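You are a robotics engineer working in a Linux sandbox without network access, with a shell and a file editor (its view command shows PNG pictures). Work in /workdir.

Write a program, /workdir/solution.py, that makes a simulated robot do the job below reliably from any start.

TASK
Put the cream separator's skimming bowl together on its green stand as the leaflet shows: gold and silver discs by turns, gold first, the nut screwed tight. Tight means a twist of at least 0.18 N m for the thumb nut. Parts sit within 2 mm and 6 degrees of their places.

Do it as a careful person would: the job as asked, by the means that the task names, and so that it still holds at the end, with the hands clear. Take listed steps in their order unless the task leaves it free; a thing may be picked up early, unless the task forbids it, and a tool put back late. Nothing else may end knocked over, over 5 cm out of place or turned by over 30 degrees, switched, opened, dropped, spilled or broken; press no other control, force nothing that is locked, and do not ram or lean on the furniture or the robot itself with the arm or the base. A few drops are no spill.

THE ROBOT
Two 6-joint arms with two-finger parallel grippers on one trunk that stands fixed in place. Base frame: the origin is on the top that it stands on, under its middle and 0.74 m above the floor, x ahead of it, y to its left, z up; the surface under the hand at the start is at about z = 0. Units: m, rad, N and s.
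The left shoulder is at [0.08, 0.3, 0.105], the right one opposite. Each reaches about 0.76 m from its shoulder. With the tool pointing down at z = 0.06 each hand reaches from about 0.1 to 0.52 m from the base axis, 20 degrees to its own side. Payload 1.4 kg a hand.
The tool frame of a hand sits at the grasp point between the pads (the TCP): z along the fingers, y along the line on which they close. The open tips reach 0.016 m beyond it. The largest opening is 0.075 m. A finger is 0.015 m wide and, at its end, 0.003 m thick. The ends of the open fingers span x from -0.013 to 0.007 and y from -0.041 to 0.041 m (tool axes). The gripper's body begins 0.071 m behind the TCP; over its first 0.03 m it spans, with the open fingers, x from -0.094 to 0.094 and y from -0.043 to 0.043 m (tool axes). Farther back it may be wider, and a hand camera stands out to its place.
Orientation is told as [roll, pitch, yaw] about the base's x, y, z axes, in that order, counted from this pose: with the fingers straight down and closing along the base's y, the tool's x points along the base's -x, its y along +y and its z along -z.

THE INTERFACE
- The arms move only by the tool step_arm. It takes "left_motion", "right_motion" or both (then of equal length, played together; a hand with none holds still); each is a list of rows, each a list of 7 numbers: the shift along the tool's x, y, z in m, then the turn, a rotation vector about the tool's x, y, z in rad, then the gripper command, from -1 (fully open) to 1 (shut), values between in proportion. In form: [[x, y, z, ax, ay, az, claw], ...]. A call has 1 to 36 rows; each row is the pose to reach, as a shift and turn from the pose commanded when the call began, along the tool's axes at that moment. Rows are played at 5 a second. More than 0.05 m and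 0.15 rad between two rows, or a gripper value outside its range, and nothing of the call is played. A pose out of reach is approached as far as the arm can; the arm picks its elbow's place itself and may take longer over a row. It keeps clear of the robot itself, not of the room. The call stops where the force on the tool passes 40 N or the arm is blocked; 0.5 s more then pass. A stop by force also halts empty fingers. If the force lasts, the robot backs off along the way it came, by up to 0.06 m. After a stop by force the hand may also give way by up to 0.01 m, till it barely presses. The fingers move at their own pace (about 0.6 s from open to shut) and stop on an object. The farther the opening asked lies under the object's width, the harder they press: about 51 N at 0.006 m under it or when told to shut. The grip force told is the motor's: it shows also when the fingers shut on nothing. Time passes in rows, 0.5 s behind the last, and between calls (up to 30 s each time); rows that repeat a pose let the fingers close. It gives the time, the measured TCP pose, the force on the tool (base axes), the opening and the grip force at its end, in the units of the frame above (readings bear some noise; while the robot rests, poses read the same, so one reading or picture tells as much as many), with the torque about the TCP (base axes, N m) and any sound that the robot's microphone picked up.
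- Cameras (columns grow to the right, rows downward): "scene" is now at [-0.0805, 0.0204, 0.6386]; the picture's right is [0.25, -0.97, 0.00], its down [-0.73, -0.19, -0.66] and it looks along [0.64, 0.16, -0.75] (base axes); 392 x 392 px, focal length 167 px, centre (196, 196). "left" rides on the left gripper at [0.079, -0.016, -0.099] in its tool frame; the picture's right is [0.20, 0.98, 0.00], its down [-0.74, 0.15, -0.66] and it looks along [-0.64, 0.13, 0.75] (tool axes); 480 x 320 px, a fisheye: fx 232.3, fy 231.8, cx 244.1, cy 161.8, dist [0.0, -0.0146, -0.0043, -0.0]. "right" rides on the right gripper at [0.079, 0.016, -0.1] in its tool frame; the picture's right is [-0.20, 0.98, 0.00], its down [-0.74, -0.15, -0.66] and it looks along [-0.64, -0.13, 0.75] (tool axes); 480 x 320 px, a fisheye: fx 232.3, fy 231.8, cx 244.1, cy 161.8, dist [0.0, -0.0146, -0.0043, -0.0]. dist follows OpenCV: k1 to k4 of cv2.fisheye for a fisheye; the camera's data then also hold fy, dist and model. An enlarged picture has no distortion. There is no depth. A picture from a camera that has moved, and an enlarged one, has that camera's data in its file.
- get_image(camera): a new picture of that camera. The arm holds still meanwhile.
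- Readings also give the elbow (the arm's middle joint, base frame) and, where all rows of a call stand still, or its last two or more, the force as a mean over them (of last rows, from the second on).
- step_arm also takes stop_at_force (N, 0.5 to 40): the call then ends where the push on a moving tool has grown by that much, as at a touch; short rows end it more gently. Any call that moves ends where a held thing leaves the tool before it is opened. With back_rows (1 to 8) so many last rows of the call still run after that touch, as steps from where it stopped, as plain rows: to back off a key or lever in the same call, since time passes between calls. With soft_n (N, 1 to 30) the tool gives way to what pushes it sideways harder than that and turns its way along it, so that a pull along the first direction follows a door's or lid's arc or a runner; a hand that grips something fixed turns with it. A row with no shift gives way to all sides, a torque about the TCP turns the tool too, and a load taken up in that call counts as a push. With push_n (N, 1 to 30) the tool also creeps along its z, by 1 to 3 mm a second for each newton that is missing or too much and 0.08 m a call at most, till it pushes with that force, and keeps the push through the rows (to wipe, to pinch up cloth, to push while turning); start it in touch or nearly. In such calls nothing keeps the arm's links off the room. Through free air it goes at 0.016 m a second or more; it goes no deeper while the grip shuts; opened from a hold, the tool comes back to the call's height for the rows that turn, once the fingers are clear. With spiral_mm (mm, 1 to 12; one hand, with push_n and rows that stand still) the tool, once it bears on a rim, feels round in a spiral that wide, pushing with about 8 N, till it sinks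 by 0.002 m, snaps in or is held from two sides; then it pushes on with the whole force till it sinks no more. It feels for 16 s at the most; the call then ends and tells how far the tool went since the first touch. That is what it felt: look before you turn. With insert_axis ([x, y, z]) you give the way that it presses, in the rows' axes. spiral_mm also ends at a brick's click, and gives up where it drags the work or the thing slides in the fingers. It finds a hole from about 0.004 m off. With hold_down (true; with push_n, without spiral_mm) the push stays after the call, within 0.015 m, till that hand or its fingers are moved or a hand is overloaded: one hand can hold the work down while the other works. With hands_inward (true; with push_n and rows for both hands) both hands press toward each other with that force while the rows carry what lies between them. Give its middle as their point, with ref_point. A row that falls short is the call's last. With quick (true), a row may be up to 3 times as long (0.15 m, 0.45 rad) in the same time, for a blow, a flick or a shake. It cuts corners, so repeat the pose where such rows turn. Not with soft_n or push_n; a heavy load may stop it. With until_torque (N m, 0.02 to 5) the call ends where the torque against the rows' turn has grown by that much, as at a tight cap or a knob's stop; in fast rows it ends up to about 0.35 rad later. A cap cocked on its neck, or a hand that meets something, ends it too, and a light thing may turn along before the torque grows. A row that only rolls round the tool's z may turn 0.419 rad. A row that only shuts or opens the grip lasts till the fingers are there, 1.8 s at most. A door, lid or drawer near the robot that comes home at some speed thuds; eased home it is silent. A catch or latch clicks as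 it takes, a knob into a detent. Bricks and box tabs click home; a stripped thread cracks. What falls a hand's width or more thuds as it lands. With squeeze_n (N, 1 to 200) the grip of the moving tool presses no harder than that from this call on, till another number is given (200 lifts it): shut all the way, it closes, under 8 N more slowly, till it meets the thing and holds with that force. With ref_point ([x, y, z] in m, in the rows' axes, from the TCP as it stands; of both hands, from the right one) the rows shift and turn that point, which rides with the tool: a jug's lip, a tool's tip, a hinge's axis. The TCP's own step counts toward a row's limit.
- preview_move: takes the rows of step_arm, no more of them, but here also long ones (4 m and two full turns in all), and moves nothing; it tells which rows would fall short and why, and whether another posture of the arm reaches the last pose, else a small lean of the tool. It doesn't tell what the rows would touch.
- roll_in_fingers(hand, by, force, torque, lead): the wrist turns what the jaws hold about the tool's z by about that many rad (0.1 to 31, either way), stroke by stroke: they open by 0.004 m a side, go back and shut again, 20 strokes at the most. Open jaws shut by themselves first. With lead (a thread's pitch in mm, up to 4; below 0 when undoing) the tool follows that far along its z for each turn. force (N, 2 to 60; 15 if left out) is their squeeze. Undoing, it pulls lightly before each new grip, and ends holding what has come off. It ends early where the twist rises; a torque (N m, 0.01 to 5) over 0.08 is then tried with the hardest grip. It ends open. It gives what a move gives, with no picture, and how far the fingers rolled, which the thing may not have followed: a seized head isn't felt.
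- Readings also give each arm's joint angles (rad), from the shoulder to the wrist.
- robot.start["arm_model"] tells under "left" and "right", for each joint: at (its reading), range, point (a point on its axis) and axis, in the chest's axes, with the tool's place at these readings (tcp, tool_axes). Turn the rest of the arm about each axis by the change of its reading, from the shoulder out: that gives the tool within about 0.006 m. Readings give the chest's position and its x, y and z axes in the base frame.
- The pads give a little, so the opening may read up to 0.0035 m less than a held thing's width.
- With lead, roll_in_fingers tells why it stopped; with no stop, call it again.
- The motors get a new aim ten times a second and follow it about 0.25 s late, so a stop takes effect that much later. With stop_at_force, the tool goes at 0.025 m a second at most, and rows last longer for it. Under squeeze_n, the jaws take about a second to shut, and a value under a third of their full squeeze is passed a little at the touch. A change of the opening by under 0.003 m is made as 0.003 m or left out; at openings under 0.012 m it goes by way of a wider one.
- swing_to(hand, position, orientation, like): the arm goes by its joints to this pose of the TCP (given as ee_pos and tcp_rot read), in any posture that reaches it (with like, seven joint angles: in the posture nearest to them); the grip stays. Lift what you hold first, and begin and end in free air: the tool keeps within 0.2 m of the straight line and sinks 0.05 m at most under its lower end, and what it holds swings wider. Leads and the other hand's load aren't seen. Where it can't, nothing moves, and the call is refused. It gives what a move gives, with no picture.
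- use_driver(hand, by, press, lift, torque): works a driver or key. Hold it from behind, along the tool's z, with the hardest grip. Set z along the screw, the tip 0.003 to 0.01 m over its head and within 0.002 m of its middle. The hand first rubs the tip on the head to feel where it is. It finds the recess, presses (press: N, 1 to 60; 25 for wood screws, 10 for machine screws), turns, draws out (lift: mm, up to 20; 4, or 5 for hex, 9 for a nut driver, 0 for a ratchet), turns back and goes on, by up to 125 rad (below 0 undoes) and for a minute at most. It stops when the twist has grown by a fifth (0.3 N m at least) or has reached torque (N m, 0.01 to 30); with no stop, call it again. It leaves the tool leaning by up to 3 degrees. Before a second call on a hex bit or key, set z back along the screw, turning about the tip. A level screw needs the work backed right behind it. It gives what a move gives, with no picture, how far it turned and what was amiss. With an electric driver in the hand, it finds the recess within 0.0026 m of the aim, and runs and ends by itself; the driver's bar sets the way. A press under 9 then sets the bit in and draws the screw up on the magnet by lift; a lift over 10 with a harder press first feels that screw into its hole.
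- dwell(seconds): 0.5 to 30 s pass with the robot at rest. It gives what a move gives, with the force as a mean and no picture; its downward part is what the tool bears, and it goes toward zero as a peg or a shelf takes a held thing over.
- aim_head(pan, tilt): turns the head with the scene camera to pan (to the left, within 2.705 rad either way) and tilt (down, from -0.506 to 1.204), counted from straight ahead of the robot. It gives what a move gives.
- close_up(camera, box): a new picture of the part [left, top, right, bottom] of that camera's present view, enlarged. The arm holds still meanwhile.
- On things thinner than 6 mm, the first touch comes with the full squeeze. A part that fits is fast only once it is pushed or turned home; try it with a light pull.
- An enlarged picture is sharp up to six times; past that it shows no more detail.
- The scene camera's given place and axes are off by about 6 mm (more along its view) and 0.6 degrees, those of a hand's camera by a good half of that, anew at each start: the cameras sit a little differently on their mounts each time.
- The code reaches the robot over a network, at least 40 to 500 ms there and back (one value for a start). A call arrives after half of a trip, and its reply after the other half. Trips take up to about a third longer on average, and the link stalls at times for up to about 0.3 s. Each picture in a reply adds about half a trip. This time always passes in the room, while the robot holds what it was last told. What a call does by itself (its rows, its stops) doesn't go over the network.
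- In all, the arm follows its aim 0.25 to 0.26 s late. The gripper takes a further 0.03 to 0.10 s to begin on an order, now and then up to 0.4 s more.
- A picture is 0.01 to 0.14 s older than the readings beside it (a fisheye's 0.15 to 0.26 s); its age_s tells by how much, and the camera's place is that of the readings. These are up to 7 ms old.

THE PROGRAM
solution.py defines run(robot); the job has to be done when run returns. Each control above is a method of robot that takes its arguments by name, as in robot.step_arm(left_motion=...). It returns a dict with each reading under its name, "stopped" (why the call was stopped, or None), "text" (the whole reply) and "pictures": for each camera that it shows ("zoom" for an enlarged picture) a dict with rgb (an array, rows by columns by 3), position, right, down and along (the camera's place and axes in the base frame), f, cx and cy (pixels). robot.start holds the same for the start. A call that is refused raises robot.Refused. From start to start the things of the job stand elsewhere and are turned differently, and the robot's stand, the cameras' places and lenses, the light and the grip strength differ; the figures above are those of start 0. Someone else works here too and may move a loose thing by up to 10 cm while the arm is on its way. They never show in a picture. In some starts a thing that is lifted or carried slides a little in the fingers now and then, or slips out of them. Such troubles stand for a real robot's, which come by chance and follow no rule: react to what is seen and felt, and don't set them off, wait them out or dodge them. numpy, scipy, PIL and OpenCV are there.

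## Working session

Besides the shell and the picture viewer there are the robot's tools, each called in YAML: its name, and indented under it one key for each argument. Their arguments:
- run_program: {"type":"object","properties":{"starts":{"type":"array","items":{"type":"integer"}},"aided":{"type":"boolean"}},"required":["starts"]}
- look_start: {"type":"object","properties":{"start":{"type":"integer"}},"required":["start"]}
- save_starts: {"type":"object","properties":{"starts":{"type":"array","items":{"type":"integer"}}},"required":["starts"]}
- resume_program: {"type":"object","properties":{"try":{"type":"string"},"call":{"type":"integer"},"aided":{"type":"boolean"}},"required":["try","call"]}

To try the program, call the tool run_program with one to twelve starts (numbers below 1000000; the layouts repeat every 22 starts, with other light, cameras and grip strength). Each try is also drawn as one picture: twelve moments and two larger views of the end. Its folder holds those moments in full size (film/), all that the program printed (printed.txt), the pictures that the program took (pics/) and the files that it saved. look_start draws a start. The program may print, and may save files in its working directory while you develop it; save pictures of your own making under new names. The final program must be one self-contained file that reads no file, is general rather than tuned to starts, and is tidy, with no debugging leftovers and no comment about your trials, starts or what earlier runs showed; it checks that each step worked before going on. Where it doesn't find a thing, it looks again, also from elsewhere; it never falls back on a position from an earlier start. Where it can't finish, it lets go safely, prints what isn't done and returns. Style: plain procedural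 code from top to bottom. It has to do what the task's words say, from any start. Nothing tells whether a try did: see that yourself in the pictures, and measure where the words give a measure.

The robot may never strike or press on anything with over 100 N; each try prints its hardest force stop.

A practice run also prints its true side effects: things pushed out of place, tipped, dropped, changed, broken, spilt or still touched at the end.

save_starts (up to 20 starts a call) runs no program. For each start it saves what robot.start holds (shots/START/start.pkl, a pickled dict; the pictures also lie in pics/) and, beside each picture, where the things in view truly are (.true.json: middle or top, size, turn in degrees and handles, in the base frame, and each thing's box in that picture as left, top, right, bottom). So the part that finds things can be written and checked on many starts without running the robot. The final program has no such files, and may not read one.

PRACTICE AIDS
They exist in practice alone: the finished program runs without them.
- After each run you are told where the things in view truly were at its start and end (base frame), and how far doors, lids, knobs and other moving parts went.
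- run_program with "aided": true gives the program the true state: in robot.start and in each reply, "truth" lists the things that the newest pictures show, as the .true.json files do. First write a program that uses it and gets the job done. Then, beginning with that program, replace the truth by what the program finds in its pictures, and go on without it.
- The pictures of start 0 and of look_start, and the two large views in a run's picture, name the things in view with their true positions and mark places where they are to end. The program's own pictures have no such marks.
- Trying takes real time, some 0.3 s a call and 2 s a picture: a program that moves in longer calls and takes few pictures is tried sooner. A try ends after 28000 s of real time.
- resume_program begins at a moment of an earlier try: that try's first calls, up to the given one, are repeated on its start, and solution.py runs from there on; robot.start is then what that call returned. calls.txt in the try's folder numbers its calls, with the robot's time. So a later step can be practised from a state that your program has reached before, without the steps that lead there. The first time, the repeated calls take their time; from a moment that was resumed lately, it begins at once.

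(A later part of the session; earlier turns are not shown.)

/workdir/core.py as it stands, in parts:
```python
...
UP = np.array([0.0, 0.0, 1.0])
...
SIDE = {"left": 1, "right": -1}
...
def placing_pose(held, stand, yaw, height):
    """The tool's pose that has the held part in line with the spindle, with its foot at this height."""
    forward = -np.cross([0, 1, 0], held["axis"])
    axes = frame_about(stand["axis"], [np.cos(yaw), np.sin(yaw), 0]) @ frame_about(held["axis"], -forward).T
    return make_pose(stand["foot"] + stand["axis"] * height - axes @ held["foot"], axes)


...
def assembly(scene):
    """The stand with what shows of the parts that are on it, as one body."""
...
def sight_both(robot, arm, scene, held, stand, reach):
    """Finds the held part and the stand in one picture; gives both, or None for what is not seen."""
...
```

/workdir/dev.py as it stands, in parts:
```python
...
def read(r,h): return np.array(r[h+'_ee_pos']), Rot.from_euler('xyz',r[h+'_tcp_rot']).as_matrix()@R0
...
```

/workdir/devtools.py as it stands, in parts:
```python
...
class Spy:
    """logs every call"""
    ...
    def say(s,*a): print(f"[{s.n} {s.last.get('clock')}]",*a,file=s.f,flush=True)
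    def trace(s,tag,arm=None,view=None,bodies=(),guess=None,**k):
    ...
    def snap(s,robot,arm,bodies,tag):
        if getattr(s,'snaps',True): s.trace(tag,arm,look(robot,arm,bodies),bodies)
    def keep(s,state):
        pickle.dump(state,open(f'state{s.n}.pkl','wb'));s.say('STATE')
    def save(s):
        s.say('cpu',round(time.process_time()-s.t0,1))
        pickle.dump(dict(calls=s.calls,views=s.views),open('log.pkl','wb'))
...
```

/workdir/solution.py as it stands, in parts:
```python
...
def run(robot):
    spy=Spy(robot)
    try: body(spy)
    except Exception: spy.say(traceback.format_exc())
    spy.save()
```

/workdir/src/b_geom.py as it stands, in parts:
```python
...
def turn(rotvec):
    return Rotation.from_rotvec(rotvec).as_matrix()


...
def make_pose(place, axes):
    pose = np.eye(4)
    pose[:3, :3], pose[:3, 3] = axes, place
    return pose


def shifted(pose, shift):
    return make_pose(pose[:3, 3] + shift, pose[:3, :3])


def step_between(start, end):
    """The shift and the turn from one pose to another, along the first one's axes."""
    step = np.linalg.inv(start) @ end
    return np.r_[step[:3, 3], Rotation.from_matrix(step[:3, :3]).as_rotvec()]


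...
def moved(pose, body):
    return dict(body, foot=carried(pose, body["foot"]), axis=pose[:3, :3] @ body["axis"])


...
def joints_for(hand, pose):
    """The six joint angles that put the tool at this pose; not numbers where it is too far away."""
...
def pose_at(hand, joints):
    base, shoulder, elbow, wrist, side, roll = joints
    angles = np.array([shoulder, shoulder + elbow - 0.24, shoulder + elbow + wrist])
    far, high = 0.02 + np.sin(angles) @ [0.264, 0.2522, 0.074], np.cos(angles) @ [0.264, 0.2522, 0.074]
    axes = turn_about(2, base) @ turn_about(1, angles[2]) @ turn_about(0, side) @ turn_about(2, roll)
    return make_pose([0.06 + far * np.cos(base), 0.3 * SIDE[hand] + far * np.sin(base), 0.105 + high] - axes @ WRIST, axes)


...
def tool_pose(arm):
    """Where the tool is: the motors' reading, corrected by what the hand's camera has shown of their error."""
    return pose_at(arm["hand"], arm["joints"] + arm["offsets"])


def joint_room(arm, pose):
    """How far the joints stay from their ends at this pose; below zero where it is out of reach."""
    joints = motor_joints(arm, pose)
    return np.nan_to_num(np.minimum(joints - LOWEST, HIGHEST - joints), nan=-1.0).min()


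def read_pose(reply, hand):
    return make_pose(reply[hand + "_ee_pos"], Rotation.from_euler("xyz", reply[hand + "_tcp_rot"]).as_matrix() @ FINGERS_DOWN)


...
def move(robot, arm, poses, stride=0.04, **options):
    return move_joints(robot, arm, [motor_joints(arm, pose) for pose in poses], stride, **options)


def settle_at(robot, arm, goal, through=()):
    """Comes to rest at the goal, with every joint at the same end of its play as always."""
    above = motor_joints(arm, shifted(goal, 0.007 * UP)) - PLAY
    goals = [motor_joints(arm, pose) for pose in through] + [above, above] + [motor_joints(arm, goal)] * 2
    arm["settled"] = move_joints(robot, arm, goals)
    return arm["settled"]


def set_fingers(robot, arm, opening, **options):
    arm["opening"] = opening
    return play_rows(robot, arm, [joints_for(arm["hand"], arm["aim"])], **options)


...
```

View /workdir/tmp/b.png

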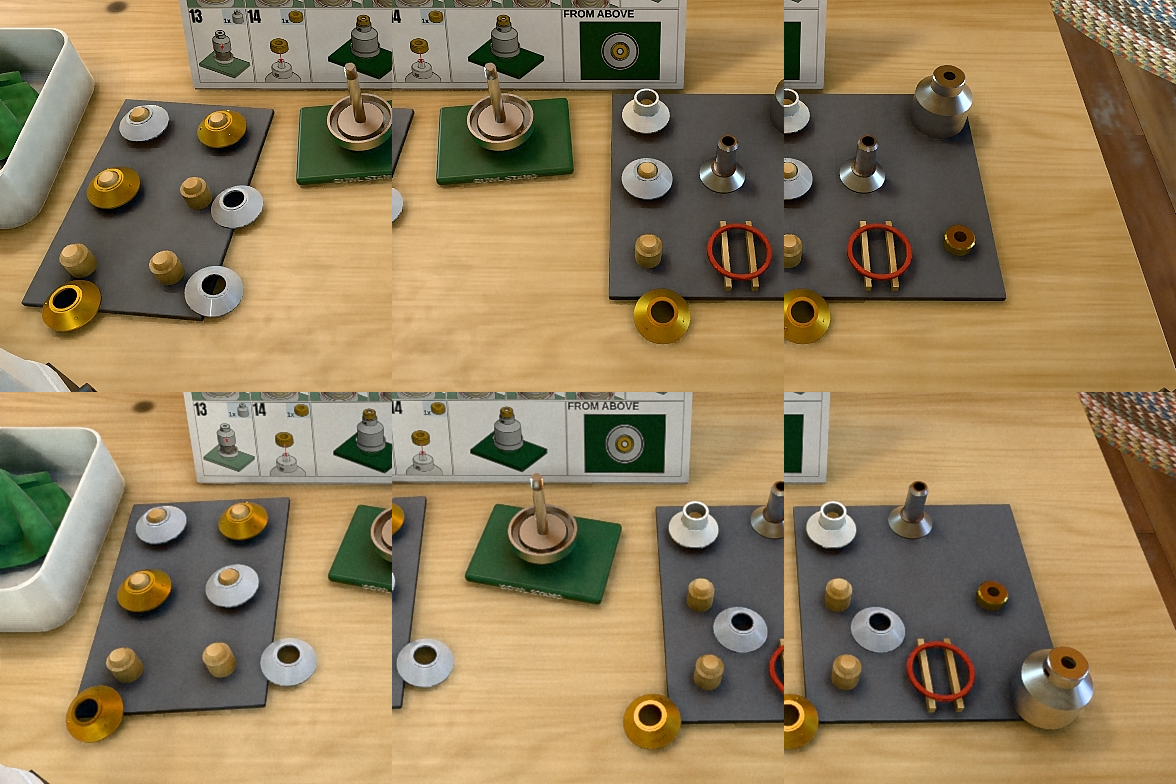

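View /workdir/tmp/a.png

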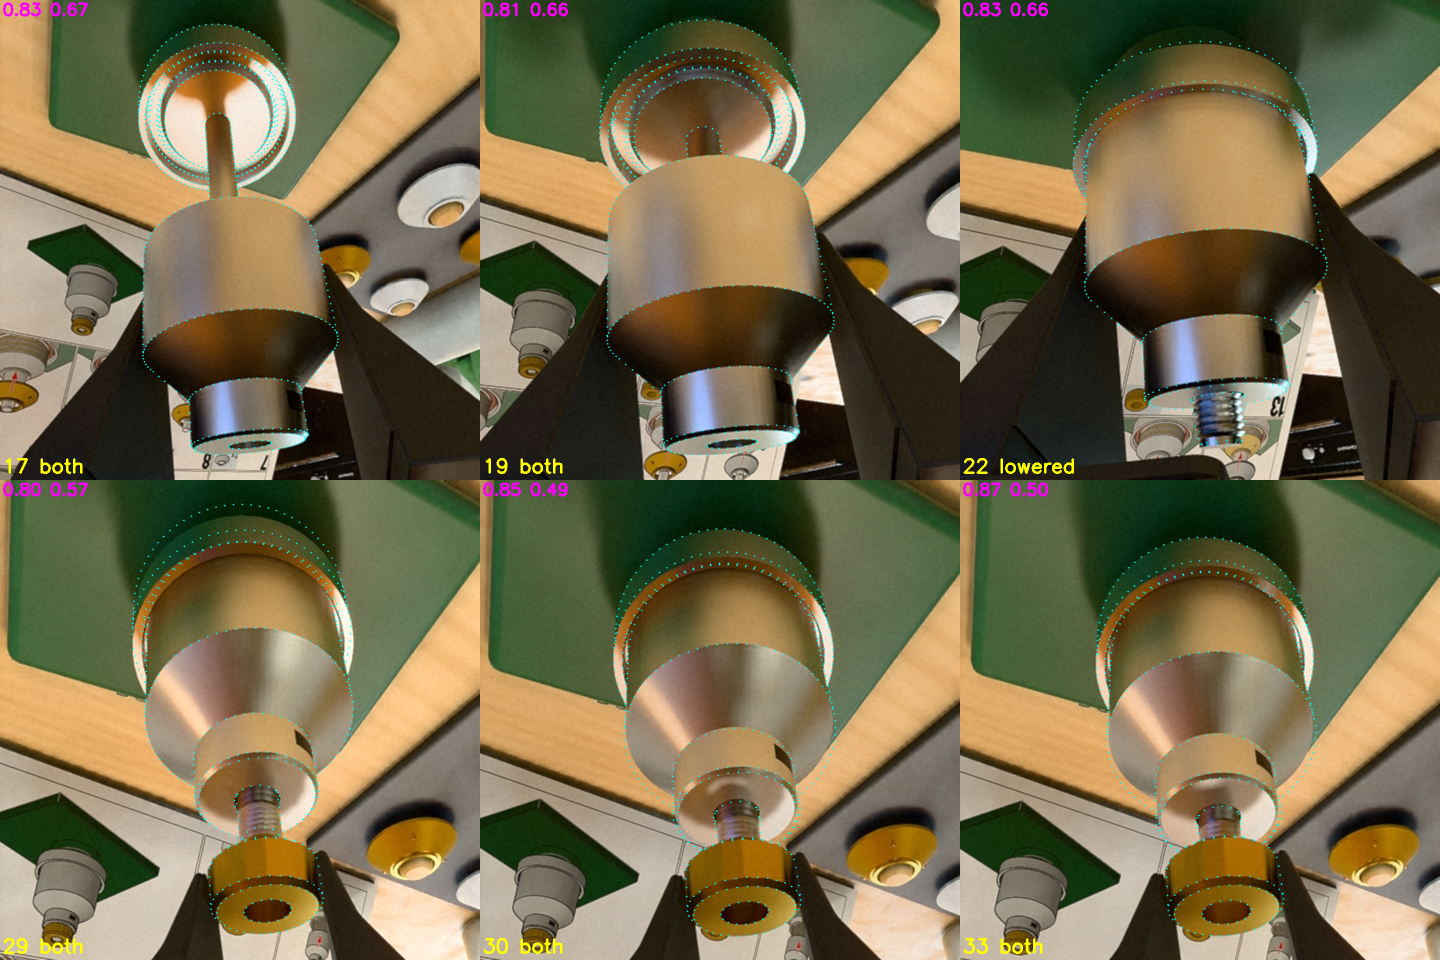

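```bash
cd /workdir && cat > lagan.py <<'EOF'
import sys,pickle,glob
from devtools import *
np.set_printoptions(suppress=True,linewidth=200)
def trajs(run):
    L=pickle.load(open(glob.glob(f'runs/{run}*')[0]+'/log.pkl','rb'))['calls']
    s=int(run.split('start')[1]);st=pickle.load(open(f'shots/{s}/start.pkl','rb'))
    aim={h:read_pose(st,h) for h in SIDE};out=[]
    for i,(n,k,r) in enumerate(L):
        if n!='step_arm': continue
        for h in SIDE:
            if h+'_motion' in k:
                P=[aim[h]]+[aim[h]@make_pose(row[:3],turn(row[3:6])) for row in k[h+'_motion']]
                Q=np.array([joints_for(h,p) for p in P]);m=joints_for(h,read_pose(r,h))
                aim[h]=P[-1]
                if r['stopped'] or np.linalg.norm(step_between(aim[h],read_pose(r,h))[:3])>.02: aim[h]=read_pose(r,h)
                out.append(dict(i=i+1,h=h,Q=Q,m=m,r=r,k=k))
    return out
if __name__=='__main__':
  for e in trajs(sys.argv[1]):
    Q=e['Q']
    if len(Q)<4: continue
    print(e['i'],e['h'][0],len(Q)-1,'lag',np.round((Q[-1]-e['m'])*1e3).astype(int),'last',np.round((Q[-1]-Q[max(0,len(Q)-5)])*1e3).astype(int),'all',np.round((Q[max(0,len(Q)-5)]-Q[0])*1e3).astype(int),e['r'][e['h']+'_contact_force'])
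EOF
python lagan.py 010_start2 | tail -32; python lagan.py 010_start7 | sed -n 20,60p
```

```text
7 r 17 lag [-1 -3  2 -6  4  4] last [12  4 25  0 39 39] all [1189 -292  730 -618  -41  -50] [-1.5, -1.7, -0.1]
9 r 7 lag [ 1  1  2 -9  5  7] last [ 12   9  22 -22  43  43] all [ -27   28   90 -129  -78  -48] [-0.7, -2.1, 1.3]
11 r 4 lag [  0   0   2 -11   7   9] last [  3  22  36 -56   2   5] all [0 0 0 0 0 0] [-1.2, -0.7, 0.1]
15 r 5 lag [ 4 -6  4  3  5  7] last [  0 -33 -99 111   0   0] all [  1 -14 -29  66  -1   0] [-0.7, 0.7, -2.6]
17 r 15 lag [ 2 -2 15 -7  6 10] last [ 12 -41 108 -76  36  36] all [  428  1134 -1800   676   -31   -31] [-4.8, -6.1, -3.4]
19 r 10 lag [ 2 -3 -3 -8  9 10] last [ 12  -2  31 -25  43  43] all [ -11 -124  476 -351  -45  -39] [1.0, 1.6, -1.5]
21 r 5 lag [ 1  3  0 -7  6  8] last [ 12  -2  32 -39  43  44] all [-11   9 -68  50 -44 -50] [-2.6, -3.8, -0.9]
23 r 5 lag [ 3  5 -8 -3  9  7] last [ 12  -2  31 -34  44  43] all [-14   5 -20  28 -47 -44] [3.0, 2.3, 1.6]
25 r 5 lag [ 2  8 -8 -3  8 10] last [ 12  -2  31 -37  42  43] all [-10   4 -41  43 -41 -43] [1.3, 1.3, 2.0]
27 r 5 lag [  1   5 -11  -2   8  14] last [  0  -1  28 -21   0  -1] all [  0  -1  16 -19   0   4] [4.4, 3.6, 1.6]
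30 r 4 lag [ 0  4 -4  5  4  6] last [   3   21 -193  176   39   -4] all [0 0 0 0 0 0] [2.7, 3.2, 0.8]
32 r 17 lag [ 2 -8  5 -9  8  8] last [12  1 27  3 43 43] all [-796 -440  630 -313  -81  -39] [6.2, -1.6, 1.1]
34 r 9 lag [  3   4   0 -10   8   8] last [ 12   7  19 -19  43  43] all [ -17   42  167 -217  -37  -55] [-2.5, -1.8, -0.4]
36 r 4 lag [ 0  1  4 -8  4  6] last [  0  28  25 -44  -3  -2] all [0 0 0 0 0 0] [-5.2, -1.4, -1.3]
40 r 5 lag [  0 -10   3  -9   5   4] last [  0 -26 -86  96   0  -1] all [  0 -10 -29  50   2   5] [-1.0, -0.3, -4.7]
42 r 17 lag [  0  -4  -4 -16   9   6] last [ 12 -19  63 -48  36  36] all [ 771  358 -917  555  -42  -34] [-1.6, -1.7, -5.4]
44 r 5 lag [  1  -2  -6 -11   7   9] last [ 12 -21  67 -57  43  44] all [-14  24 -93  60 -43 -46] [-2.2, -3.3, -5.0]
46 r 8 lag [  1  -5  -7 -20   8   5] last [ 12  -6  38 -28  43  43] all [ -10  -46  233 -183  -43  -36] [-0.7, -0.2, -4.8]
48 r 5 lag [  3   0  -6 -17   9  11] last [ 12  -5  36 -30  43  43] all [-13 -12  -3  -4 -43 -44] [3.5, 2.5, -0.8]
50 r 5 lag [  2   3  -8 -12   7   6] last [ 12  -5  36 -38  42  41] all [-10  10 -33  38 -40 -30] [-5.5, -6.6, -6.2]
52 r 9 lag [  1  -2  -6 -19   5   3] last [  0   0  80 -70   0   0] all [  0  -5  78 -78   0  -2] [4.9, 4.9, -1.6]
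55 r 4 lag [  2  13 -15  12   6   5] last [   2    5 -164  154    0    0] all [0 0 0 0 0 0] [-4.6, -5.9, -2.1]
57 r 18 lag [ 4 -1  3 -8 10 10] last [12  5 25  2 39 39] all [-706 -956 1236 -301  -40  -41] [2.1, -0.1, 1.7]
59 r 7 lag [ 3  3  1 -8  7 12] last [ 12  10  22 -22  43  43] all [-16  44  64 -89 -38 -50] [0.7, -0.3, 2.2]
61 r 4 lag [  0   3   3 -12   3  10] last [  0  23  39 -61  -1   2] all [0 0 0 0 0 0] [2.0, -1.3, 2.1]
65 r 5 lag [ 2 -3 -2  5  5  9] last [  0 -36 -98 114   0   0] all [ -2 -14 -29  66   1   2] [-0.7, 0.0, -3.4]
67 r 17 lag [  1  -2  -7 -10   6   8] last [ 12 -15  56 -45  36  36] all [  684   989 -1536   535   -42   -31] [3.9, 2.1, 1.1]
69 r 5 lag [  1  -1  -5 -13   4   7] last [ 12 -12  49 -38  42  43] all [ -9 -15   7   5 -36 -44] [1.2, 0.0, -0.4]
71 r 5 lag [  3  -2  -2 -12   6   6] last [ 12 -12  49 -44  44  43] all [-12 -12 -23  38 -47 -43] [5.5, 5.0, 1.9]
73 r 5 lag [ 1  1 -7 -7  5  8] last [ 12 -12  48 -45  43  43] all [-11  11 -46  48 -42 -42] [0.2, -0.4, -2.4]
75 r 5 lag [  1  -3  -5 -11   5   7] last [ 12 -11  48 -43  43  42] all [-13   9 -40  39 -41 -40] [2.4, 1.6, -1.9]
77 r 5 lag [  0  -2  -4 -12   4   4] last [ 12 -12  48 -43  43  43] all [-12   5 -44  36 -43 -42] [1.9, 1.6, -1.5]
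41 r 5 lag [ 1 -2  5 -6  4  6] last [ 12 -23  70 -47  44  41] all [ -5 -26  21  -1 -51 -31] [-4.3, -5.2, -3.6]
43 r 5 lag [  0  -8   1 -13   2   5] last [ 12 -36  97 -85  44  46] all [ -14   76 -188  133  -49  -57] [-1.6, -1.3, -2.5]
45 r 12 lag [ -2  -4   4 -10  -5   3] last [  0  -6 121 -97   0   0] all [  -1 -120  420 -340   -3    0] [5.3, 5.0, 2.1]
48 r 4 lag [ 0  3 -1  8  1  7] last [   2   16 -206  171    6    2] all [0 0 0 0 0 0] [-5.8, -6.5, -3.0]
50 r 28 lag [-2 -2 -2 -4  3  5] last [ 12  -9  38 -34  35  35] all [-1662  -662   506   509   -34   -31] [-1.6, -0.3, -2.3]
51 l 27 lag [ 3  7  0 -4  9  8] last [12  6 21 -4 38 38] all [-1930   154   378  -743   131   327] [-0.4, -1.0, 2.1]
53 l 7 lag [ 0  6 -1 -9  6  3] last [ 12   9  18 -19  43  43] all [ -42   60   28 -118 -102  -42] [0.2, -1.3, 0.7]
55 l 5 lag [ 0  2  0 -6  6  6] last [ 12   9  18 -32  44  45] all [-17 -12 -16  24 -51 -53] [-0.2, -1.6, 1.9]
57 l 4 lag [  3   8  10 -17   2  10] last [  1  20  37 -53   1   3] all [0 0 0 0 0 0] [-2.0, 5.4, 11.4]
61 l 5 lag [-2 -8  0  7  0  5] last [  0 -36 -81  96  -6   1] all [ -2 -20 -31  76  32  -6] [-0.1, 0.0, -3.1]
63 l 16 lag [ 1 -1 -3 -2  5  5] last [ 12 -11  46 -44  39  44] all [ 565  402 -945  693 -140 -382] [-1.6, 1.3, -3.0]
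65 l 7 lag [ -1  -5   5 -10   6   1] last [ 12  -3  33 -26  43  43] all [  -9  -35  155 -125  -43  -43] [-0.2, -0.1, 0.1]
67 l 5 lag [ 3  0 -7 -4  9  6] last [ 12  -3  33 -34  44  45] all [-18   0 -21  23 -47 -53] [1.7, -1.1, -1.2]
69 l 5 lag [ -2  -2  14 -15   5   5] last [ 12  -4  34 -38  42  42] all [ -7  10 -49  46 -37 -37] [-3.0, 1.8, 1.2]
71 l 5 lag [  0  -8  18 -15   9   4] last [ 12  -3  33 -33  44  43] all [-16  -1  -6  18 -49 -46] [-6.1, 2.8, -3.2]
73 l 8 lag [  1  -5  12 -11   7   3] last [  0   3  95 -87   0   0] all [  1  -5  69 -74   1  -2] [2.8, -1.9, 0.2]
76 l 4 lag [-1  2  3  1  6  1] last [  -1   -1 -154  155   -1    0] all [0 0 0 0 0 0] [-6.2, 2.2, -1.5]
78 l 18 lag [ 6  2  4 -7  8 13] last [12  7 22 -4 38 38] all [ -25 -580  889 -118   11  911] [-1.8, -0.6, 1.7]
80 l 7 lag [ 4  5  0 -3  9 11] last [ 12  10  19 -20  43  43] all [-13  89  -3 -89 -46 -35] [-0.2, -0.4, 2.5]
82 l 4 lag [  5   3   6 -10   9   6] last [ -3  24  28 -52   0  -6] all [0 0 0 0 0 0] [0.9, 0.4, 1.5]
86 l 5 lag [-1 -3 -3  4  5  4] last [  0 -38 -85 103  -1  -1] all [  0 -11 -32  68   5   4] [-1.0, 0.5, -2.6]
88 l 16 lag [ 0  0  4 -8  5  4] last [ 12 -10  45 -35  38  60] all [    0   555 -1095   319  -103 -1009] [3.0, -1.8, 2.6]
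90 l 5 lag [ 0 -4 -2 -2  6  4] last [ 12  -9  43 -36  46  44] all [-17 -20   2  13 -58 -50] [6.0, -3.6, 2.6]
92 l 7 lag [-2 -8  5 -9  3  3] last [ 12  -3  33 -26  43  43] all [ -11  -19  127 -112  -40  -43] [5.5, -4.1, 1.9]
94 l 5 lag [ 2 -5  5 -7  7  6] last [ 12  -3  33 -36  43  43] all [-15   4 -34  33 -44 -44] [-3.7, 2.5, -2.4]
96 l 9 lag [  2  -4   8 -11   4   3] last [  0   3  80 -74   0   0] all [  4  -2  74 -80   3   1] [-0.2, 0.9, 0.7]
99 l 4 lag [ 0 -2 13 -7  3  3] last [   3   -1 -160  160    5    2] all [0 0 0 0 0 0] [-2.7, 0.8, -0.9]
101 l 21 lag [ -9  -4   1 -10   3  -4] last [12  1 28  3 39 39] all [ 1009 -1244  1336  -268   240   735] [1.4, 0.5, 0.7]
103 l 7 lag [ 3  0 -2 -2 10  8] last [ 12   7  25 -23  43  43] all [ 20 122   9 -87   4 -25] [0.0, -0.9, 2.8]
105 l 4 lag [  2   4  -2 -10   8   6] last [ 15  28  53 -73  13  14] all [0 0 0 0 0 0] [-4.0, -1.0, 6.5]
109 l 5 lag [-3 -6 -5  8  4  2] last [   0  -25 -110  112   -3   -2] all [  3 -12 -36  77  14  10] [-0.6, -2.4, -2.3]
111 l 19 lag [-1  0 -3 -2  7  2] last [ 12 -10  44 -37  42  50] all [-1080  1172 -1534   446  -381  -861] [-3.4, 1.5, -1.8]
113 l 5 lag [-1 -7  7 -7  5  6] last [ 12  -9  44 -41  43  44] all [-13 -10 -24  39 -43 -48] [4.1, -3.8, 1.7]
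115 l 7 lag [  2  -6   5 -13   7   6] last [ 12  -3  32 -25  43  43] all [ -10  -33  165 -138  -42  -39] [1.1, 0.2, -0.3]
117 l 5 lag [ 1 -3  1 -4  8  8] last [ 12  -3  32 -34  43  44] all [-13   5 -37  26 -43 -46] [-3.0, 1.7, -2.3]
119 l 5 lag [ -3  -3  10 -12   4   3] last [ 12  -3  32 -38  43  42] all [-12   8 -39  49 -44 -40] [-1.1, 0.2, 1.4]
121 l 5 lag [  1  -5   9 -12   6   5] last [ 12  -3  32 -34  44  44] all [-16   4 -22  26 -49 -49] [-1.4, -0.1, -1.4]
123 l 5 lag [ -2  -7  13 -13   8   3] last [ 12  -3  32 -37  43  43] all [ -8   1 -36  39 -41 -41] [-4.7, 2.6, -2.5]
125 l 5 lag [-1 -6  6 -8  7  4] last [ 12  -3  32 -36  42  43] all [-14   1 -31  36 -38 -44] [5.8, -3.1, 2.4]
126 l 7 lag [-3  0  0  0  4  0] last [  0   2  83 -78   0   0] all [  0  -3  53 -57   0   0] [-4.0, 2.0, -1.6]
129 l 4 lag [-1 -3 13 -3  6  2] last [   0   -5 -149  148    3    4] all [0 0 0 0 0 0] [-5.7, 3.4, -2.8]
```

```bash
cd /workdir && python - <<'EOF'
import pickle,glob
from devtools import *
np.set_printoptions(suppress=True,linewidth=200)
print(open('runs/009_start2/calls.txt').read()[:600])
import os
print(os.listdir('runs/009_start2'))
print(open('runs/009_start2/log.txt').read()[:5000])
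EOF
```

```text
1 1.6 s step_arm
2 1.7 s close_up
3 4.1 s step_arm
4 4.2 s preview_move
5 5.1 s step_arm
6 6.2 s dwell
7 7.3 s dwell
8 7.5 s close_up
9 8.4 s step_arm
10 9.6 s dwell
11 10.7 s dwell
12 10.8 s close_up
13 11.9 s step_arm
14 13.0 s dwell
15 14.1 s dwell
16 14.2 s close_up
17 15.2 s step_arm
18 16.4 s dwell
19 17.5 s dwell
20 17.6 s close_up
21 18.6 s step_arm
22 19.8 s dwell
23 20.9 s dwell
24 21.0 s close_up
25 22.0 s step_arm
26 23.2 s dwell
27 24.3 s dwell
28 24.5 s close_up
29 25.5 s step_arm
30 26.6 s dwell
31 27.7 s dwell
32 27.9 s close_up
33 28.9 s step_arm
34 30.0 s dwell
35 31.1 s dwel
['log.txt', 'film', 'calls.txt', 'solution.py', 'printed.txt', 'pics', 'log.pkl', 'film.png']
[2 1.6] left True
[4 4.1] TEXT every row is in reach
[4 4.1] ['stopped', 'text', 'every row is in reach', 'truth', 'pictures'] every row is in reach
[5 5.1] STEP 0 (0, 0, 0)
[8 7.3] v0 st L stand 0.75 d [-1.  -6.   5.4] ax [0.5 1.9]
[9 8.4] STEP 1 (0, 6, 0)
[12 10.7] v1 st L stand 0.75 d [-0.2 -5.1  5.5] ax [0.5 2. ]
[13 11.9] STEP 2 (0, 2, 0)
[16 14.1] v2 st L stand 0.76 d [-0.2 -5.2  5.2] ax [0.5 2. ]
[17 15.2] STEP 3 (0, -2, 0)
[20 17.5] v3 st L stand 0.76 d [-1.1 -6.4  5.8] ax [0.5 2. ]
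[21 18.6] STEP 4 (0, -2, 0)
[24 20.9] v4 st L stand 0.74 d [-1.5 -6.9  5.8] ax [0.5 2. ]
[25 22.0] STEP 5 (0, -8, 0)
[28 24.3] v5 st L stand 0.75 d [-1.6 -6.5  5.7] ax [0.6 1.9]
[29 25.5] STEP 6 (0, 3, 0)
[32 27.7] v6 st L stand 0.75 d [-0.2 -4.6  5.5] ax [0.5 1.9]
[33 28.9] STEP 7 (6, 0, 0)
[36 31.1] v7 st L stand 0.77 d [-0.6 -5.   5.4] ax [0.6 1.9]
[37 32.3] STEP 8 (-2, 0, 0)
[40 34.6] v8 st L stand 0.76 d [-0.4 -4.9  5.4] ax [0.4 2. ]
[41 35.7] STEP 9 (-2, 0, 0)
[44 38.0] v9 st L stand 0.77 d [-0.5 -5.2  5.7] ax [0.4 2. ]
[45 39.1] STEP 10 (-6, 0, 0)
[48 41.4] v10 st L stand 0.75 d [-0.5 -5.2  6.1] ax [0.5 1.9]
[49 42.5] STEP 11 (3, 0, 0)
[52 44.8] v11 st L stand 0.76 d [-0.5 -5.3  5.2] ax [0.5 1.9]
[53 45.9] STEP 12 (0, 0, -30)
[56 48.2] v12 st L stand 0.73 d [-1.4 -4.7  5.1] ax [0.7 1.8]
[57 49.3] STEP 13 (0, 0, 3)
[60 51.6] v13 st L stand 0.74 d [-1.3 -5.3  5.3] ax [0.6 1.8]
[61 52.7] STEP 14 (0, 0, -3)
[64 55.0] v14 st L stand 0.75 d [-1.2 -5.4  5.1] ax [0.5 1.9]
[65 56.1] STEP 15 (0, 0, 30)
[68 58.3] v15 st L stand 0.75 d [-1.5 -6.1  5.8] ax [0.5 1.9]
[69 59.5] STEP 16 (0, 0, -3)
[72 61.9] v16 st L stand 0.74 d [-0.5 -5.2  5.5] ax [0.5 1.9]
[73 63.0] STEP 17 (0, 30, 0)
[76 65.3] v17 st L stand 0.76 d [-0.5 -6.3  6.4] ax [0.3 2. ]
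[77 66.4] STEP 18 (0, -30, 0)
[80 68.7] v18 st L stand 0.73 d [-0.5 -4.7  5.5] ax [0.5 1.9]
[80 68.7] cpu 2.2
```

```bash
cd /workdir && python - <<'EOF'
import pickle,glob
from lagan import *
for run in ('009_start2',):
    L=pickle.load(open(f'runs/{run}/log.pkl','rb'))['calls']
    T={e['i']:e for e in trajs(run)}
    aim=None
    for i,(n,k,r) in enumerate(L[:60]):
        if i+1 in T: aim=T[i+1]['Q'][-1];h=T[i+1]['h'];print('   step',np.round((aim-T[i+1]['Q'][0])*1e3))
        if n in('step_arm','dwell'):
            m=joints_for(h,read_pose(r,h));print(i+1,r['clock'],np.round((aim-m)*1e3,1),np.round((pose_at(h,aim)-pose_at(h,m))[:3,3]*1e3,1),r[h+'_contact_force'],r[h+'_wrist_torque'])
EOF
```

```text
   step [-223. -631.  537.    3.  -31. -213.]
1 1.6 [  2.8 -11.    9.7  -4.1  -8.1  -7. ] [-1.1  1.9 -0.4] [2.9, -0.6, 2.7] [-0.08, 0.06, -0.08]
   step [-402.  441. -212. -531.   22.  225.]
3 4.1 [ -5.2   2.4   7.3 -17.8   1.    2.5] [ 0.8 -3.1 -2.2] [0.0, -0.2, 1.6] [0.03, 0.03, 0.04]
   step [ 0. -0.  0.  0.  0.  0.]
5 5.1 [ -4.2   3.    3.8 -10.8   0.7   1.6] [ 0.4 -2.3 -1.7] [0.1, 0.8, 2.8] [0.0, 0.01, 0.03]
6 6.2 [ -4.1   3.3   3.1 -10.4   0.7   1.7] [ 0.5 -2.3 -1.6] [0.9, -0.6, 2.8] [0.03, 0.07, 0.03]
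7 7.3 [ -4.1   3.3   2.7 -10.    0.7   1.7] [ 0.5 -2.3 -1.5] [-0.5, -0.4, 1.7] [0.04, 0.05, 0.07]
   step [16.  0. -0.  0.  6. 15.]
9 8.4 [ -1.5   1.9   5.3 -12.2   6.3   7.8] [ 0.6 -2.  -1.7] [-2.4, 0.6, -0.5] [-0.01, 0.02, 0.07]
10 9.6 [ -1.5   2.8   4.1 -10.8   6.5   5.9] [ 0.5 -2.1 -1.7] [-2.2, 0.6, 0.0] [0.05, 0.04, 0.04]
11 10.7 [ -1.5   2.8   4.1 -10.8   6.5   5.9] [ 0.5 -2.1 -1.7] [-1.6, 0.2, 0.0] [0.05, 0.03, 0.05]
   step [ 5.  0. -0.  0.  2.  5.]
13 11.9 [ 0.2  1.9  2.  -9.8  8.2  7.4] [ 1.  -1.9 -0.8] [1.2, -0.3, 2.3] [0.04, 0.06, 0.07]
14 13.0 [ 0.2  1.9  1.7 -9.4  8.2  7.4] [ 1.  -1.9 -0.7] [-0.1, -1.7, 1.8] [0.08, 0.05, 0.05]
15 14.1 [-0.3  1.9  1.3 -9.   7.1  7. ] [ 1.  -1.9 -0.6] [1.1, 0.4, 1.5] [0.06, 0.0, 0.05]
   step [-5. -0.  0. -0. -2. -5.]
17 15.2 [-2.1  3.5  0.2 -8.6  6.2  2.6] [ 0.7 -2.6 -0.9] [-0.8, 1.0, -0.4] [0.07, 0.04, 0.0]
18 16.4 [-2.2  3.2  0.6 -8.7  6.1  2.5] [ 0.6 -2.6 -0.9] [-1.6, 1.2, 0.0] [0.07, 0.05, 0.06]
19 17.5 [-2.4  3.2  0.6 -8.7  5.3  0.5] [ 0.6 -2.6 -0.9] [-1.0, -0.3, 0.3] [0.03, 0.02, 0.02]
   step [-5. -0.  0. -0. -2. -5.]
21 18.6 [-1.5  2.7 -4.  -5.7  4.5 -1.5] [ 1.1 -2.5  0.5] [2.0, -1.2, 1.6] [0.03, 0.02, 0.02]
22 19.8 [-1.4  2.2 -3.7 -5.5  4.5 -1.4] [ 1.  -2.4  0.6] [3.1, -1.2, 1.3] [0.06, 0.02, 0.03]
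23 20.9 [-1.3  2.5 -4.1 -5.4  4.6 -1.3] [ 1.1 -2.4  0.6] [1.2, -1.0, 0.0] [0.06, 0.04, 0.01]
   step [-22.   0.   0.   0.  -9. -20.]
25 22.0 [ -2.5   2.1  -3.6  -5.5  -4.  -14.4] [ 1.2 -2.1  0.6] [0.2, 0.1, -0.3] [0.04, 0.02, -0.05]
26 23.2 [ -1.8   2.   -3.   -5.9  -3.  -11.8] [ 1.3 -1.9  0.5] [0.5, 1.5, -0.9] [0.0, 0.04, -0.05]
27 24.3 [ -1.8   2.9  -4.4  -4.5  -3.  -11.8] [ 1.3 -1.9  0.5] [0.0, -0.6, 0.2] [0.05, 0.04, -0.09]
   step [ 8. -0.  0. -0.  3.  8.]
29 25.5 [ 0.9  2.1 -3.  -5.1  0.  -4.7] [ 1.7 -1.   0.4] [-3.2, 1.7, -1.7] [0.02, 0.03, -0.02]
30 26.6 [ 0.6  1.2 -1.1 -6.1  0.6 -3.2] [ 1.4 -1.   0.2] [-2.4, 2.5, -2.8] [-0.01, 0.03, -0.02]
31 27.7 [ 0.4  0.9 -0.7 -6.2  0.6 -3.4] [ 1.3 -1.   0.2] [-3.1, 1.8, -0.5] [-0.05, -0.01, -0.01]
   step [  0.  23. -29.   6.   0.   0.]
33 28.9 [ 0.9  5.6 -6.1  1.5 -0.  -4.7] [ 1.  -0.6 -0.3] [-4.1, 3.3, -2.1] [-0.03, -0.02, -0.03]
34 30.0 [ 0.9  5.6 -5.7  1.2 -0.  -4.7] [ 1.  -0.6 -0.4] [-4.4, 3.0, -0.8] [-0.01, 0.0, -0.03]
35 31.1 [ 1.   5.  -5.   1.   0.  -4.7] [ 0.9 -0.5 -0.4] [-3.6, 1.8, -0.9] [0.0, 0.02, -0.02]
   step [-0. -8. 10. -2. -0. -0.]
37 32.3 [ 0.7 -2.3  5.5 -2.2  0.7 -3.1] [-0.7  0.5 -0.7] [1.9, -1.2, 0.6] [-0.03, 0.01, -0.01]
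38 33.5 [ 0.4 -2.1  5.2 -2.1  0.6 -3.3] [-0.7  0.4 -0.7] [1.2, -0.6, 0.8] [0.0, -0.02, -0.05]
39 34.6 [ 0.4 -2.1  4.8 -1.7  0.6 -3.3] [-0.7  0.4 -0.6] [1.4, -0.6, 0.8] [0.02, 0.01, -0.01]
   step [-0. -8. 10. -2. -0. -0.]
41 35.7 [ 0.8 -3.1  3.5 -2.4 -0.  -4.8] [-0.2  0.3  0.2] [4.7, -3.6, 1.7] [0.06, 0.03, 0.01]
42 36.9 [ 0.8 -4.4  5.2 -4.8  0.3 -3.9] [-0.1  0.2  0.3] [3.2, -3.4, 2.1] [-0.04, 0.0, 0.0]
43 38.0 [ 0.8 -4.4  5.2 -4.8  0.3 -3.9] [-0.1  0.2  0.3] [3.1, -3.2, 1.0] [0.01, 0.02, -0.01]
   step [ -0. -23.  29.  -6.  -0.  -0.]
45 39.1 [ 0.4 -8.3  8.9 -9.7  0.6 -3.4] [-0.  -0.1  0.8] [4.9, -3.0, 1.9] [0.02, -0.01, -0.01]
46 40.2 [ 0.8 -4.6  5.9 -8.3 -0.  -4.8] [ 0.5 -0.2  0.3] [4.4, -3.4, 0.3] [0.04, 0.02, -0.02]
47 41.4 [ 0.6 -4.4  5.3 -7.9 -0.1 -5.1] [ 0.5 -0.3  0.4] [4.2, -2.6, 0.6] [0.02, 0.05, -0.03]
   step [  0.  12. -14.   3.   0.   0.]
49 42.5 [ 1.5  3.9  0.7 -6.6  0.2 -4.2] [ 1.4 -0.6 -1.3] [-3.6, 3.4, -2.1] [0.0, 0.03, -0.01]
50 43.6 [ 1.6  3.8  1.8 -6.6  0.3 -4.1] [ 1.2 -0.4 -1.6] [-4.1, 3.0, -1.1] [-0.02, -0.01, -0.03]
51 44.8 [ 1.5  3.5  2.6 -7.1  0.2 -4.2] [ 1.1 -0.4 -1.7] [-3.7, 3.1, -2.4] [0.0, 0.02, 0.0]
   step [  -0.   10.  107. -117.    0.    0.]
53 45.9 [  3.6   3.9  10.6 -35.5   1.   -2.3] [ 5.1 -2.4 -2.8] [-0.5, 0.6, 1.6] [0.04, 0.03, -0.03]
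54 47.1 [  3.4   1.7   9.9 -15.6   1.3  -1.6] [ 1.4  0.2 -2.8] [-0.3, 0.1, 2.4] [0.0, 0.03, 0.0]
55 48.2 [  3.3   2.2   8.9 -15.1   1.3  -1.6] [ 1.5  0.1 -2.7] [0.0, 0.6, 2.1] [0.05, 0.02, -0.04]
   step [  0.  -2. -10.  12.   0.   0.]
57 49.3 [ 4.2  1.9 -1.9 -1.9  0.9 -2.6] [1.6 0.5 0. ] [-2.5, 2.6, -1.9] [0.01, 0.0, -0.04]
58 50.4 [ 4.4  1.7 -1.3 -2.4  1.  -2.4] [ 1.6  0.6 -0.1] [-3.0, 2.1, -1.2] [0.01, 0.02, -0.06]
59 51.6 [ 4.2  1.9 -0.8 -1.1  0.9 -2.6] [ 1.2  0.8 -0.4] [-3.1, 2.3, -2.0] [-0.02, 0.01, 0.02]
```

```bash
cd /workdir && python - <<'EOF'
import pickle,glob
from lagan import *
L=pickle.load(open(f'runs/010_start2/log.pkl','rb'))
n,k,r=L['calls'][76];print(n,k.keys(),r.keys());print(r['text'][:1500]);print([o for o in r['truth'] if o['name'] in('thumb nut','bowl stand','bowl hood')])
print(open('runs/010_start2/calls.txt').read()[-100:])
S,arm,held,up,yaw=pickle.load(open('runs/010_start2/state77.pkl','rb'))
print(yaw,held['foot'],held['axis'],up['foot'],S['placed'])
for y in np.arange(-120,160,20): print(y,[round(joint_room(arm,placing_pose(held,up,np.radians(y),h)),2) for h in(.122,.105)])
EOF
ls runs/010_start2/pics | tail -5
```

```text
step_arm dict_keys(['right_motion']) dict_keys(['stopped', 'text', 'clock', 'left_ee_pos', 'left_tcp_rot', 'left_contact_force', 'left_wrist_torque', 'left_gripper_width', 'left_gripper_force', 'left_joint angles', 'left_elbow', 'right_ee_pos', 'right_tcp_rot', 'right_contact_force', 'right_wrist_torque', 'right_gripper_width', 'right_gripper_force', 'right_joint angles', 'right_elbow', "right joints allow a turn about the tool's z of", 'chest position', 'chest axes', 'head pan, tilt', 'truth'])
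clock: 97.7
left_ee_pos: [0.2414, 0.5018, 0.2009]
left_tcp_rot: [-0.005, -0.213, 0.843]
left_contact_force: [-0.6, -0.7, 0.3]
left_wrist_torque: [0.03, 0.04, 0.0]
left_gripper_width: 0.075
left_gripper_force: 0.0
left_joint angles: [-0.841, 0.012, 0.0, 1.494, 1.422, 1.567, 0.002]
left_elbow: [0.0749, 0.3168, 0.369]
right_ee_pos: [0.392, 0.0446, 0.1511]
right_tcp_rot: [0.036, -0.45, 0.773]
right_contact_force: [1.9, 1.6, -1.5]
right_wrist_torque: [-0.03, 0.04, 0.04]
right_gripper_width: 0.0289
right_gripper_force: 16.4
right_joint angles: [0.792, 0.602, 0.0, 0.955, 1.134, 1.541, 0.016]
right_elbow: [0.1789, -0.1792, 0.323]
right joints allow a turn about the tool's z of: [2.094, -2.094]
chest position: [-0.0, -0.0, 0.1049]
chest axes: [[1.0, 0.0, 0.0], [0.0, 1.0, 0.0], [0.0, 0.0, 1.0]]
head pan, tilt: [0.082, 0.826]
[{'name': 'bowl stand', 'centre': [0.402, 0.051, 0.061], 'size': [0.15, 0.11, 0.121], 'yaw': 101.0, 'tilt': 0, 'foot_top_z': [0.0, 0.121]}, {'name': 'bowl hood', 'centre': [0.402, 0.05, 0.07], 'size': [0.063, 0.063, 0.067], 'yaw': 74.0, 'tilt': 0, 'foot_top_z': [0.036, 0.103]}, {'name': 'thumb nut', 'centre': [0.399, 0.048, 0.132], 'size': [0.03, 0.03, 0.014], 'yaw': 125.0, 'tilt': 0, 'foot_top_z': [0.125, 0.139]}]
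e_up
73 93.8 s step_arm
74 93.9 s close_up
75 95.7 s step_arm
76 95.9 s close_up
77 97.7 s step_arm

0.7969250303721295 [0.00145896 0.00005537 0.02097035] [-0.4131611  -0.00082479 -0.91065758] [0.39755529 0.04772732 0.00025289] [('ring', 0.036), ('hood', 0.041)]
-120 [np.float64(-1.0), np.float64(-1.0)]
-100 [np.float64(-1.0), np.float64(-1.0)]
-80 [np.float64(-1.0), np.float64(-1.0)]
-60 [np.float64(-1.0), np.float64(-1.0)]
-40 [np.float64(-1.0), np.float64(-1.0)]
-20 [np.float64(-1.0), np.float64(-0.03)]
0 [np.float64(0.17), np.float64(0.27)]
20 [np.float64(0.35), np.float64(0.43)]
40 [np.float64(0.42), np.float64(0.5)]
60 [np.float64(0.4), np.float64(0.48)]
80 [np.float64(0.29), np.float64(0.38)]
100 [np.float64(0.05), np.float64(0.17)]
120 [np.float64(-1.0), np.float64(-1.0)]
140 [np.float64(-1.0), np.float64(-1.0)]
086_zoom.png
089_zoom.json
089_zoom.png
091_zoom.json
091_zoom.png
```

```bash
cd /workdir && cat > solution.py <<'EOF'
import sys; sys.path.insert(0,'/workdir')
from devtools import *
import traceback
def nudge(robot,arm,shift):
    arm['lag']=joints_for(arm['hand'],arm['aim'])-arm['joints']
    return move(robot,arm,[shifted(tool_pose(arm),shift)]*2)
def tr(robot,arm,tag):
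    t={o['name']:o for o in robot.truth};n=t.get('thumb nut',{});s=t.get('bowl stand',{});h=arm['hand']
    robot.say(tag,'nut',n.get('centre'),n.get('yaw'),n.get('tilt'),'stand',s.get('centre'),s.get('yaw'),'w%.1f'%(arm['width']*1e3),'F',robot.last[h+'_contact_force'],'T',robot.last[h+'_wrist_torque'],'lag',np.round((arm['aim']-pose_at(h,arm['joints']))[:3,3]*1e3,1),'z%.1f'%(tool_pose(arm)[2,3]*1e3),'yaw%.0f'%np.degrees(np.arctan2(-tool_pose(arm)[0,1],tool_pose(arm)[1,1])))
def body(robot):
    S,arm,held,up,yaw=pickle.load(open('/workdir/runs/010_start2/state77.pkl','rb'))
    S['placed']=[('hood',.036)];stand=dict(assembly(S),foot=up['foot']);arm['lag']*=0
    yaw=np.radians(92)
    settle_at(robot,arm,placing_pose(held,up,yaw,.133))
    for i in range(7):
        arm['settled']=False
        held,stand=sight_both(robot,arm,S,held,stand,.006)
        part=moved(tool_pose(arm),held);up=dict(stand,foot=stand['foot']+(stand['axis']-UP)*.121,axis=UP)
        miss=part['foot']-up['foot']
        robot.trace('line',arm,miss=miss*1e3,tilt=np.degrees(part['axis'][:2]))
        if np.linalg.norm(miss[:2])<.0007 and miss[2]<.127: break
        nudge(robot,arm,np.r_[-miss[:2],max(-.003,.124-miss[2])])
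    nudge(robot,arm,-UP*(miss[2]-.121+.006));robot.snap(robot,arm,[stand,moved(tool_pose(arm),held)],'down');tr(robot,arm,'down')
    h=.115
    for k in range(4):
        move(robot,arm,[placing_pose(held,up,y,h) for y in np.radians(np.linspace(92,2,14))[1:]],.048,until_torque=.25);tr(robot,arm,'turned')
        robot.snap(robot,arm,[stand,moved(tool_pose(arm),held)],'turned');tr(robot,arm,'turned')
        z=(moved(tool_pose(arm),held)['foot']-up['foot'])[2];robot.say('z',z)
        if k==0:
            robot.keep((S,arm,held,up,yaw))
        set_fingers(robot,arm,.04)
        move(robot,arm,[placing_pose(held,up,y,z) for y in np.radians(np.linspace(2,92,14))[1:]],.048)
        robot.snap(robot,arm,[stand,moved(tool_pose(arm),held)],'back');tr(robot,arm,'back')
        set_fingers(robot,arm,0.);tr(robot,arm,'shut');h=z-.005
    robot.keep((S,arm,held,up,yaw))
def run(robot):
    spy=Spy(robot)
    try: body(spy)
    except Exception: spy.say(traceback.format_exc())
    spy.save()
EOF
```

```text
(no output)
```

resume_program:
  try: "010_start2"
  call: 77
  aided: true

```text
start 2: the program ran to its end; ended at 156 s after 41 calls; force stops 0; side effects: skim nut is still touched; picture: runs/011_start2/film.png
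truly, at the start (base frame, m): bowl stand middle [0.403, 0.051, 0.061], turned 101.0 degrees; rubber ring middle [0.287, -0.214, 0.02], turned -90.0 degrees; distributor middle [0.382, -0.214, 0.037], turned -90.0 degrees; studded disc middle [0.249, 0.324, 0.016], turned 110.0 degrees; plain disc middle [0.376, 0.217, 0.026], turned -50.0 degrees; studded disc middle [0.466, 0.217, 0.026], turned -10.0 degrees; plain disc middle [0.286, 0.216, 0.026], turned 30.0 degrees; studded disc middle [0.224, -0.17, 0.013], turned -117.0 degrees; plain disc middle [0.465, 0.307, 0.026], turned 110.0 degrees; studded disc middle [0.375, 0.307, 0.026], turned 150.0 degrees; plain disc middle [0.377, -0.124, 0.026], turned -170.0 degrees; dividing disc middle [0.474, -0.077, 0.022], turned -159.0 degrees; bowl hood middle [0.48, -0.293, 0.042], turned 33.0 degrees; thumb nut middle [0.312, -0.273, 0.015], turned 91.0 degrees; disc board middle [0.375, 0.262, 0.019], turned -90.0 degrees; hood board middle [0.377, -0.21, 0.019], turned -90.0 degrees
truly, at the end (base frame, m): bowl stand middle [0.402, 0.051, 0.061], turned 101.0 degrees; rubber ring middle [0.291, -0.211, 0.02], turned -85.0 degrees; studded disc middle [0.249, 0.324, 0.016], turned 110.0 degrees; plain disc middle [0.376, 0.217, 0.026], turned -50.0 degrees; studded disc middle [0.466, 0.217, 0.026], turned -10.0 degrees; plain disc middle [0.286, 0.216, 0.026], turned 30.0 degrees; studded disc middle [0.224, -0.17, 0.013], turned -117.0 degrees; plain disc middle [0.465, 0.307, 0.026], turned 110.0 degrees; studded disc middle [0.375, 0.307, 0.026], turned 150.0 degrees; plain disc middle [0.377, -0.124, 0.026], turned -170.0 degrees; dividing disc middle [0.474, -0.077, 0.022], turned -159.0 degrees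; bowl hood middle [0.402, 0.051, 0.07], turned 72.0 degrees; thumb nut middle [0.402, 0.051, 0.124], turned 167.0 degrees; bowl leaflet middle [0.618, 0.04, 0.133], turned -90.0 degrees; disc board middle [0.375, 0.262, 0.019], turned -90.0 degrees; green t-shirt middle [0.442, 0.518, 0.038], its own corners (two of the hem, then the upper outer ends) [[0.372, 0.519, 0.006], [0.429, 0.518, 0.005], [0.469, 0.424, 0.005], [0.382, 0.6, 0.009]], the middle of its top edge [0.534, 0.512, 0.006], 21% lying open
```

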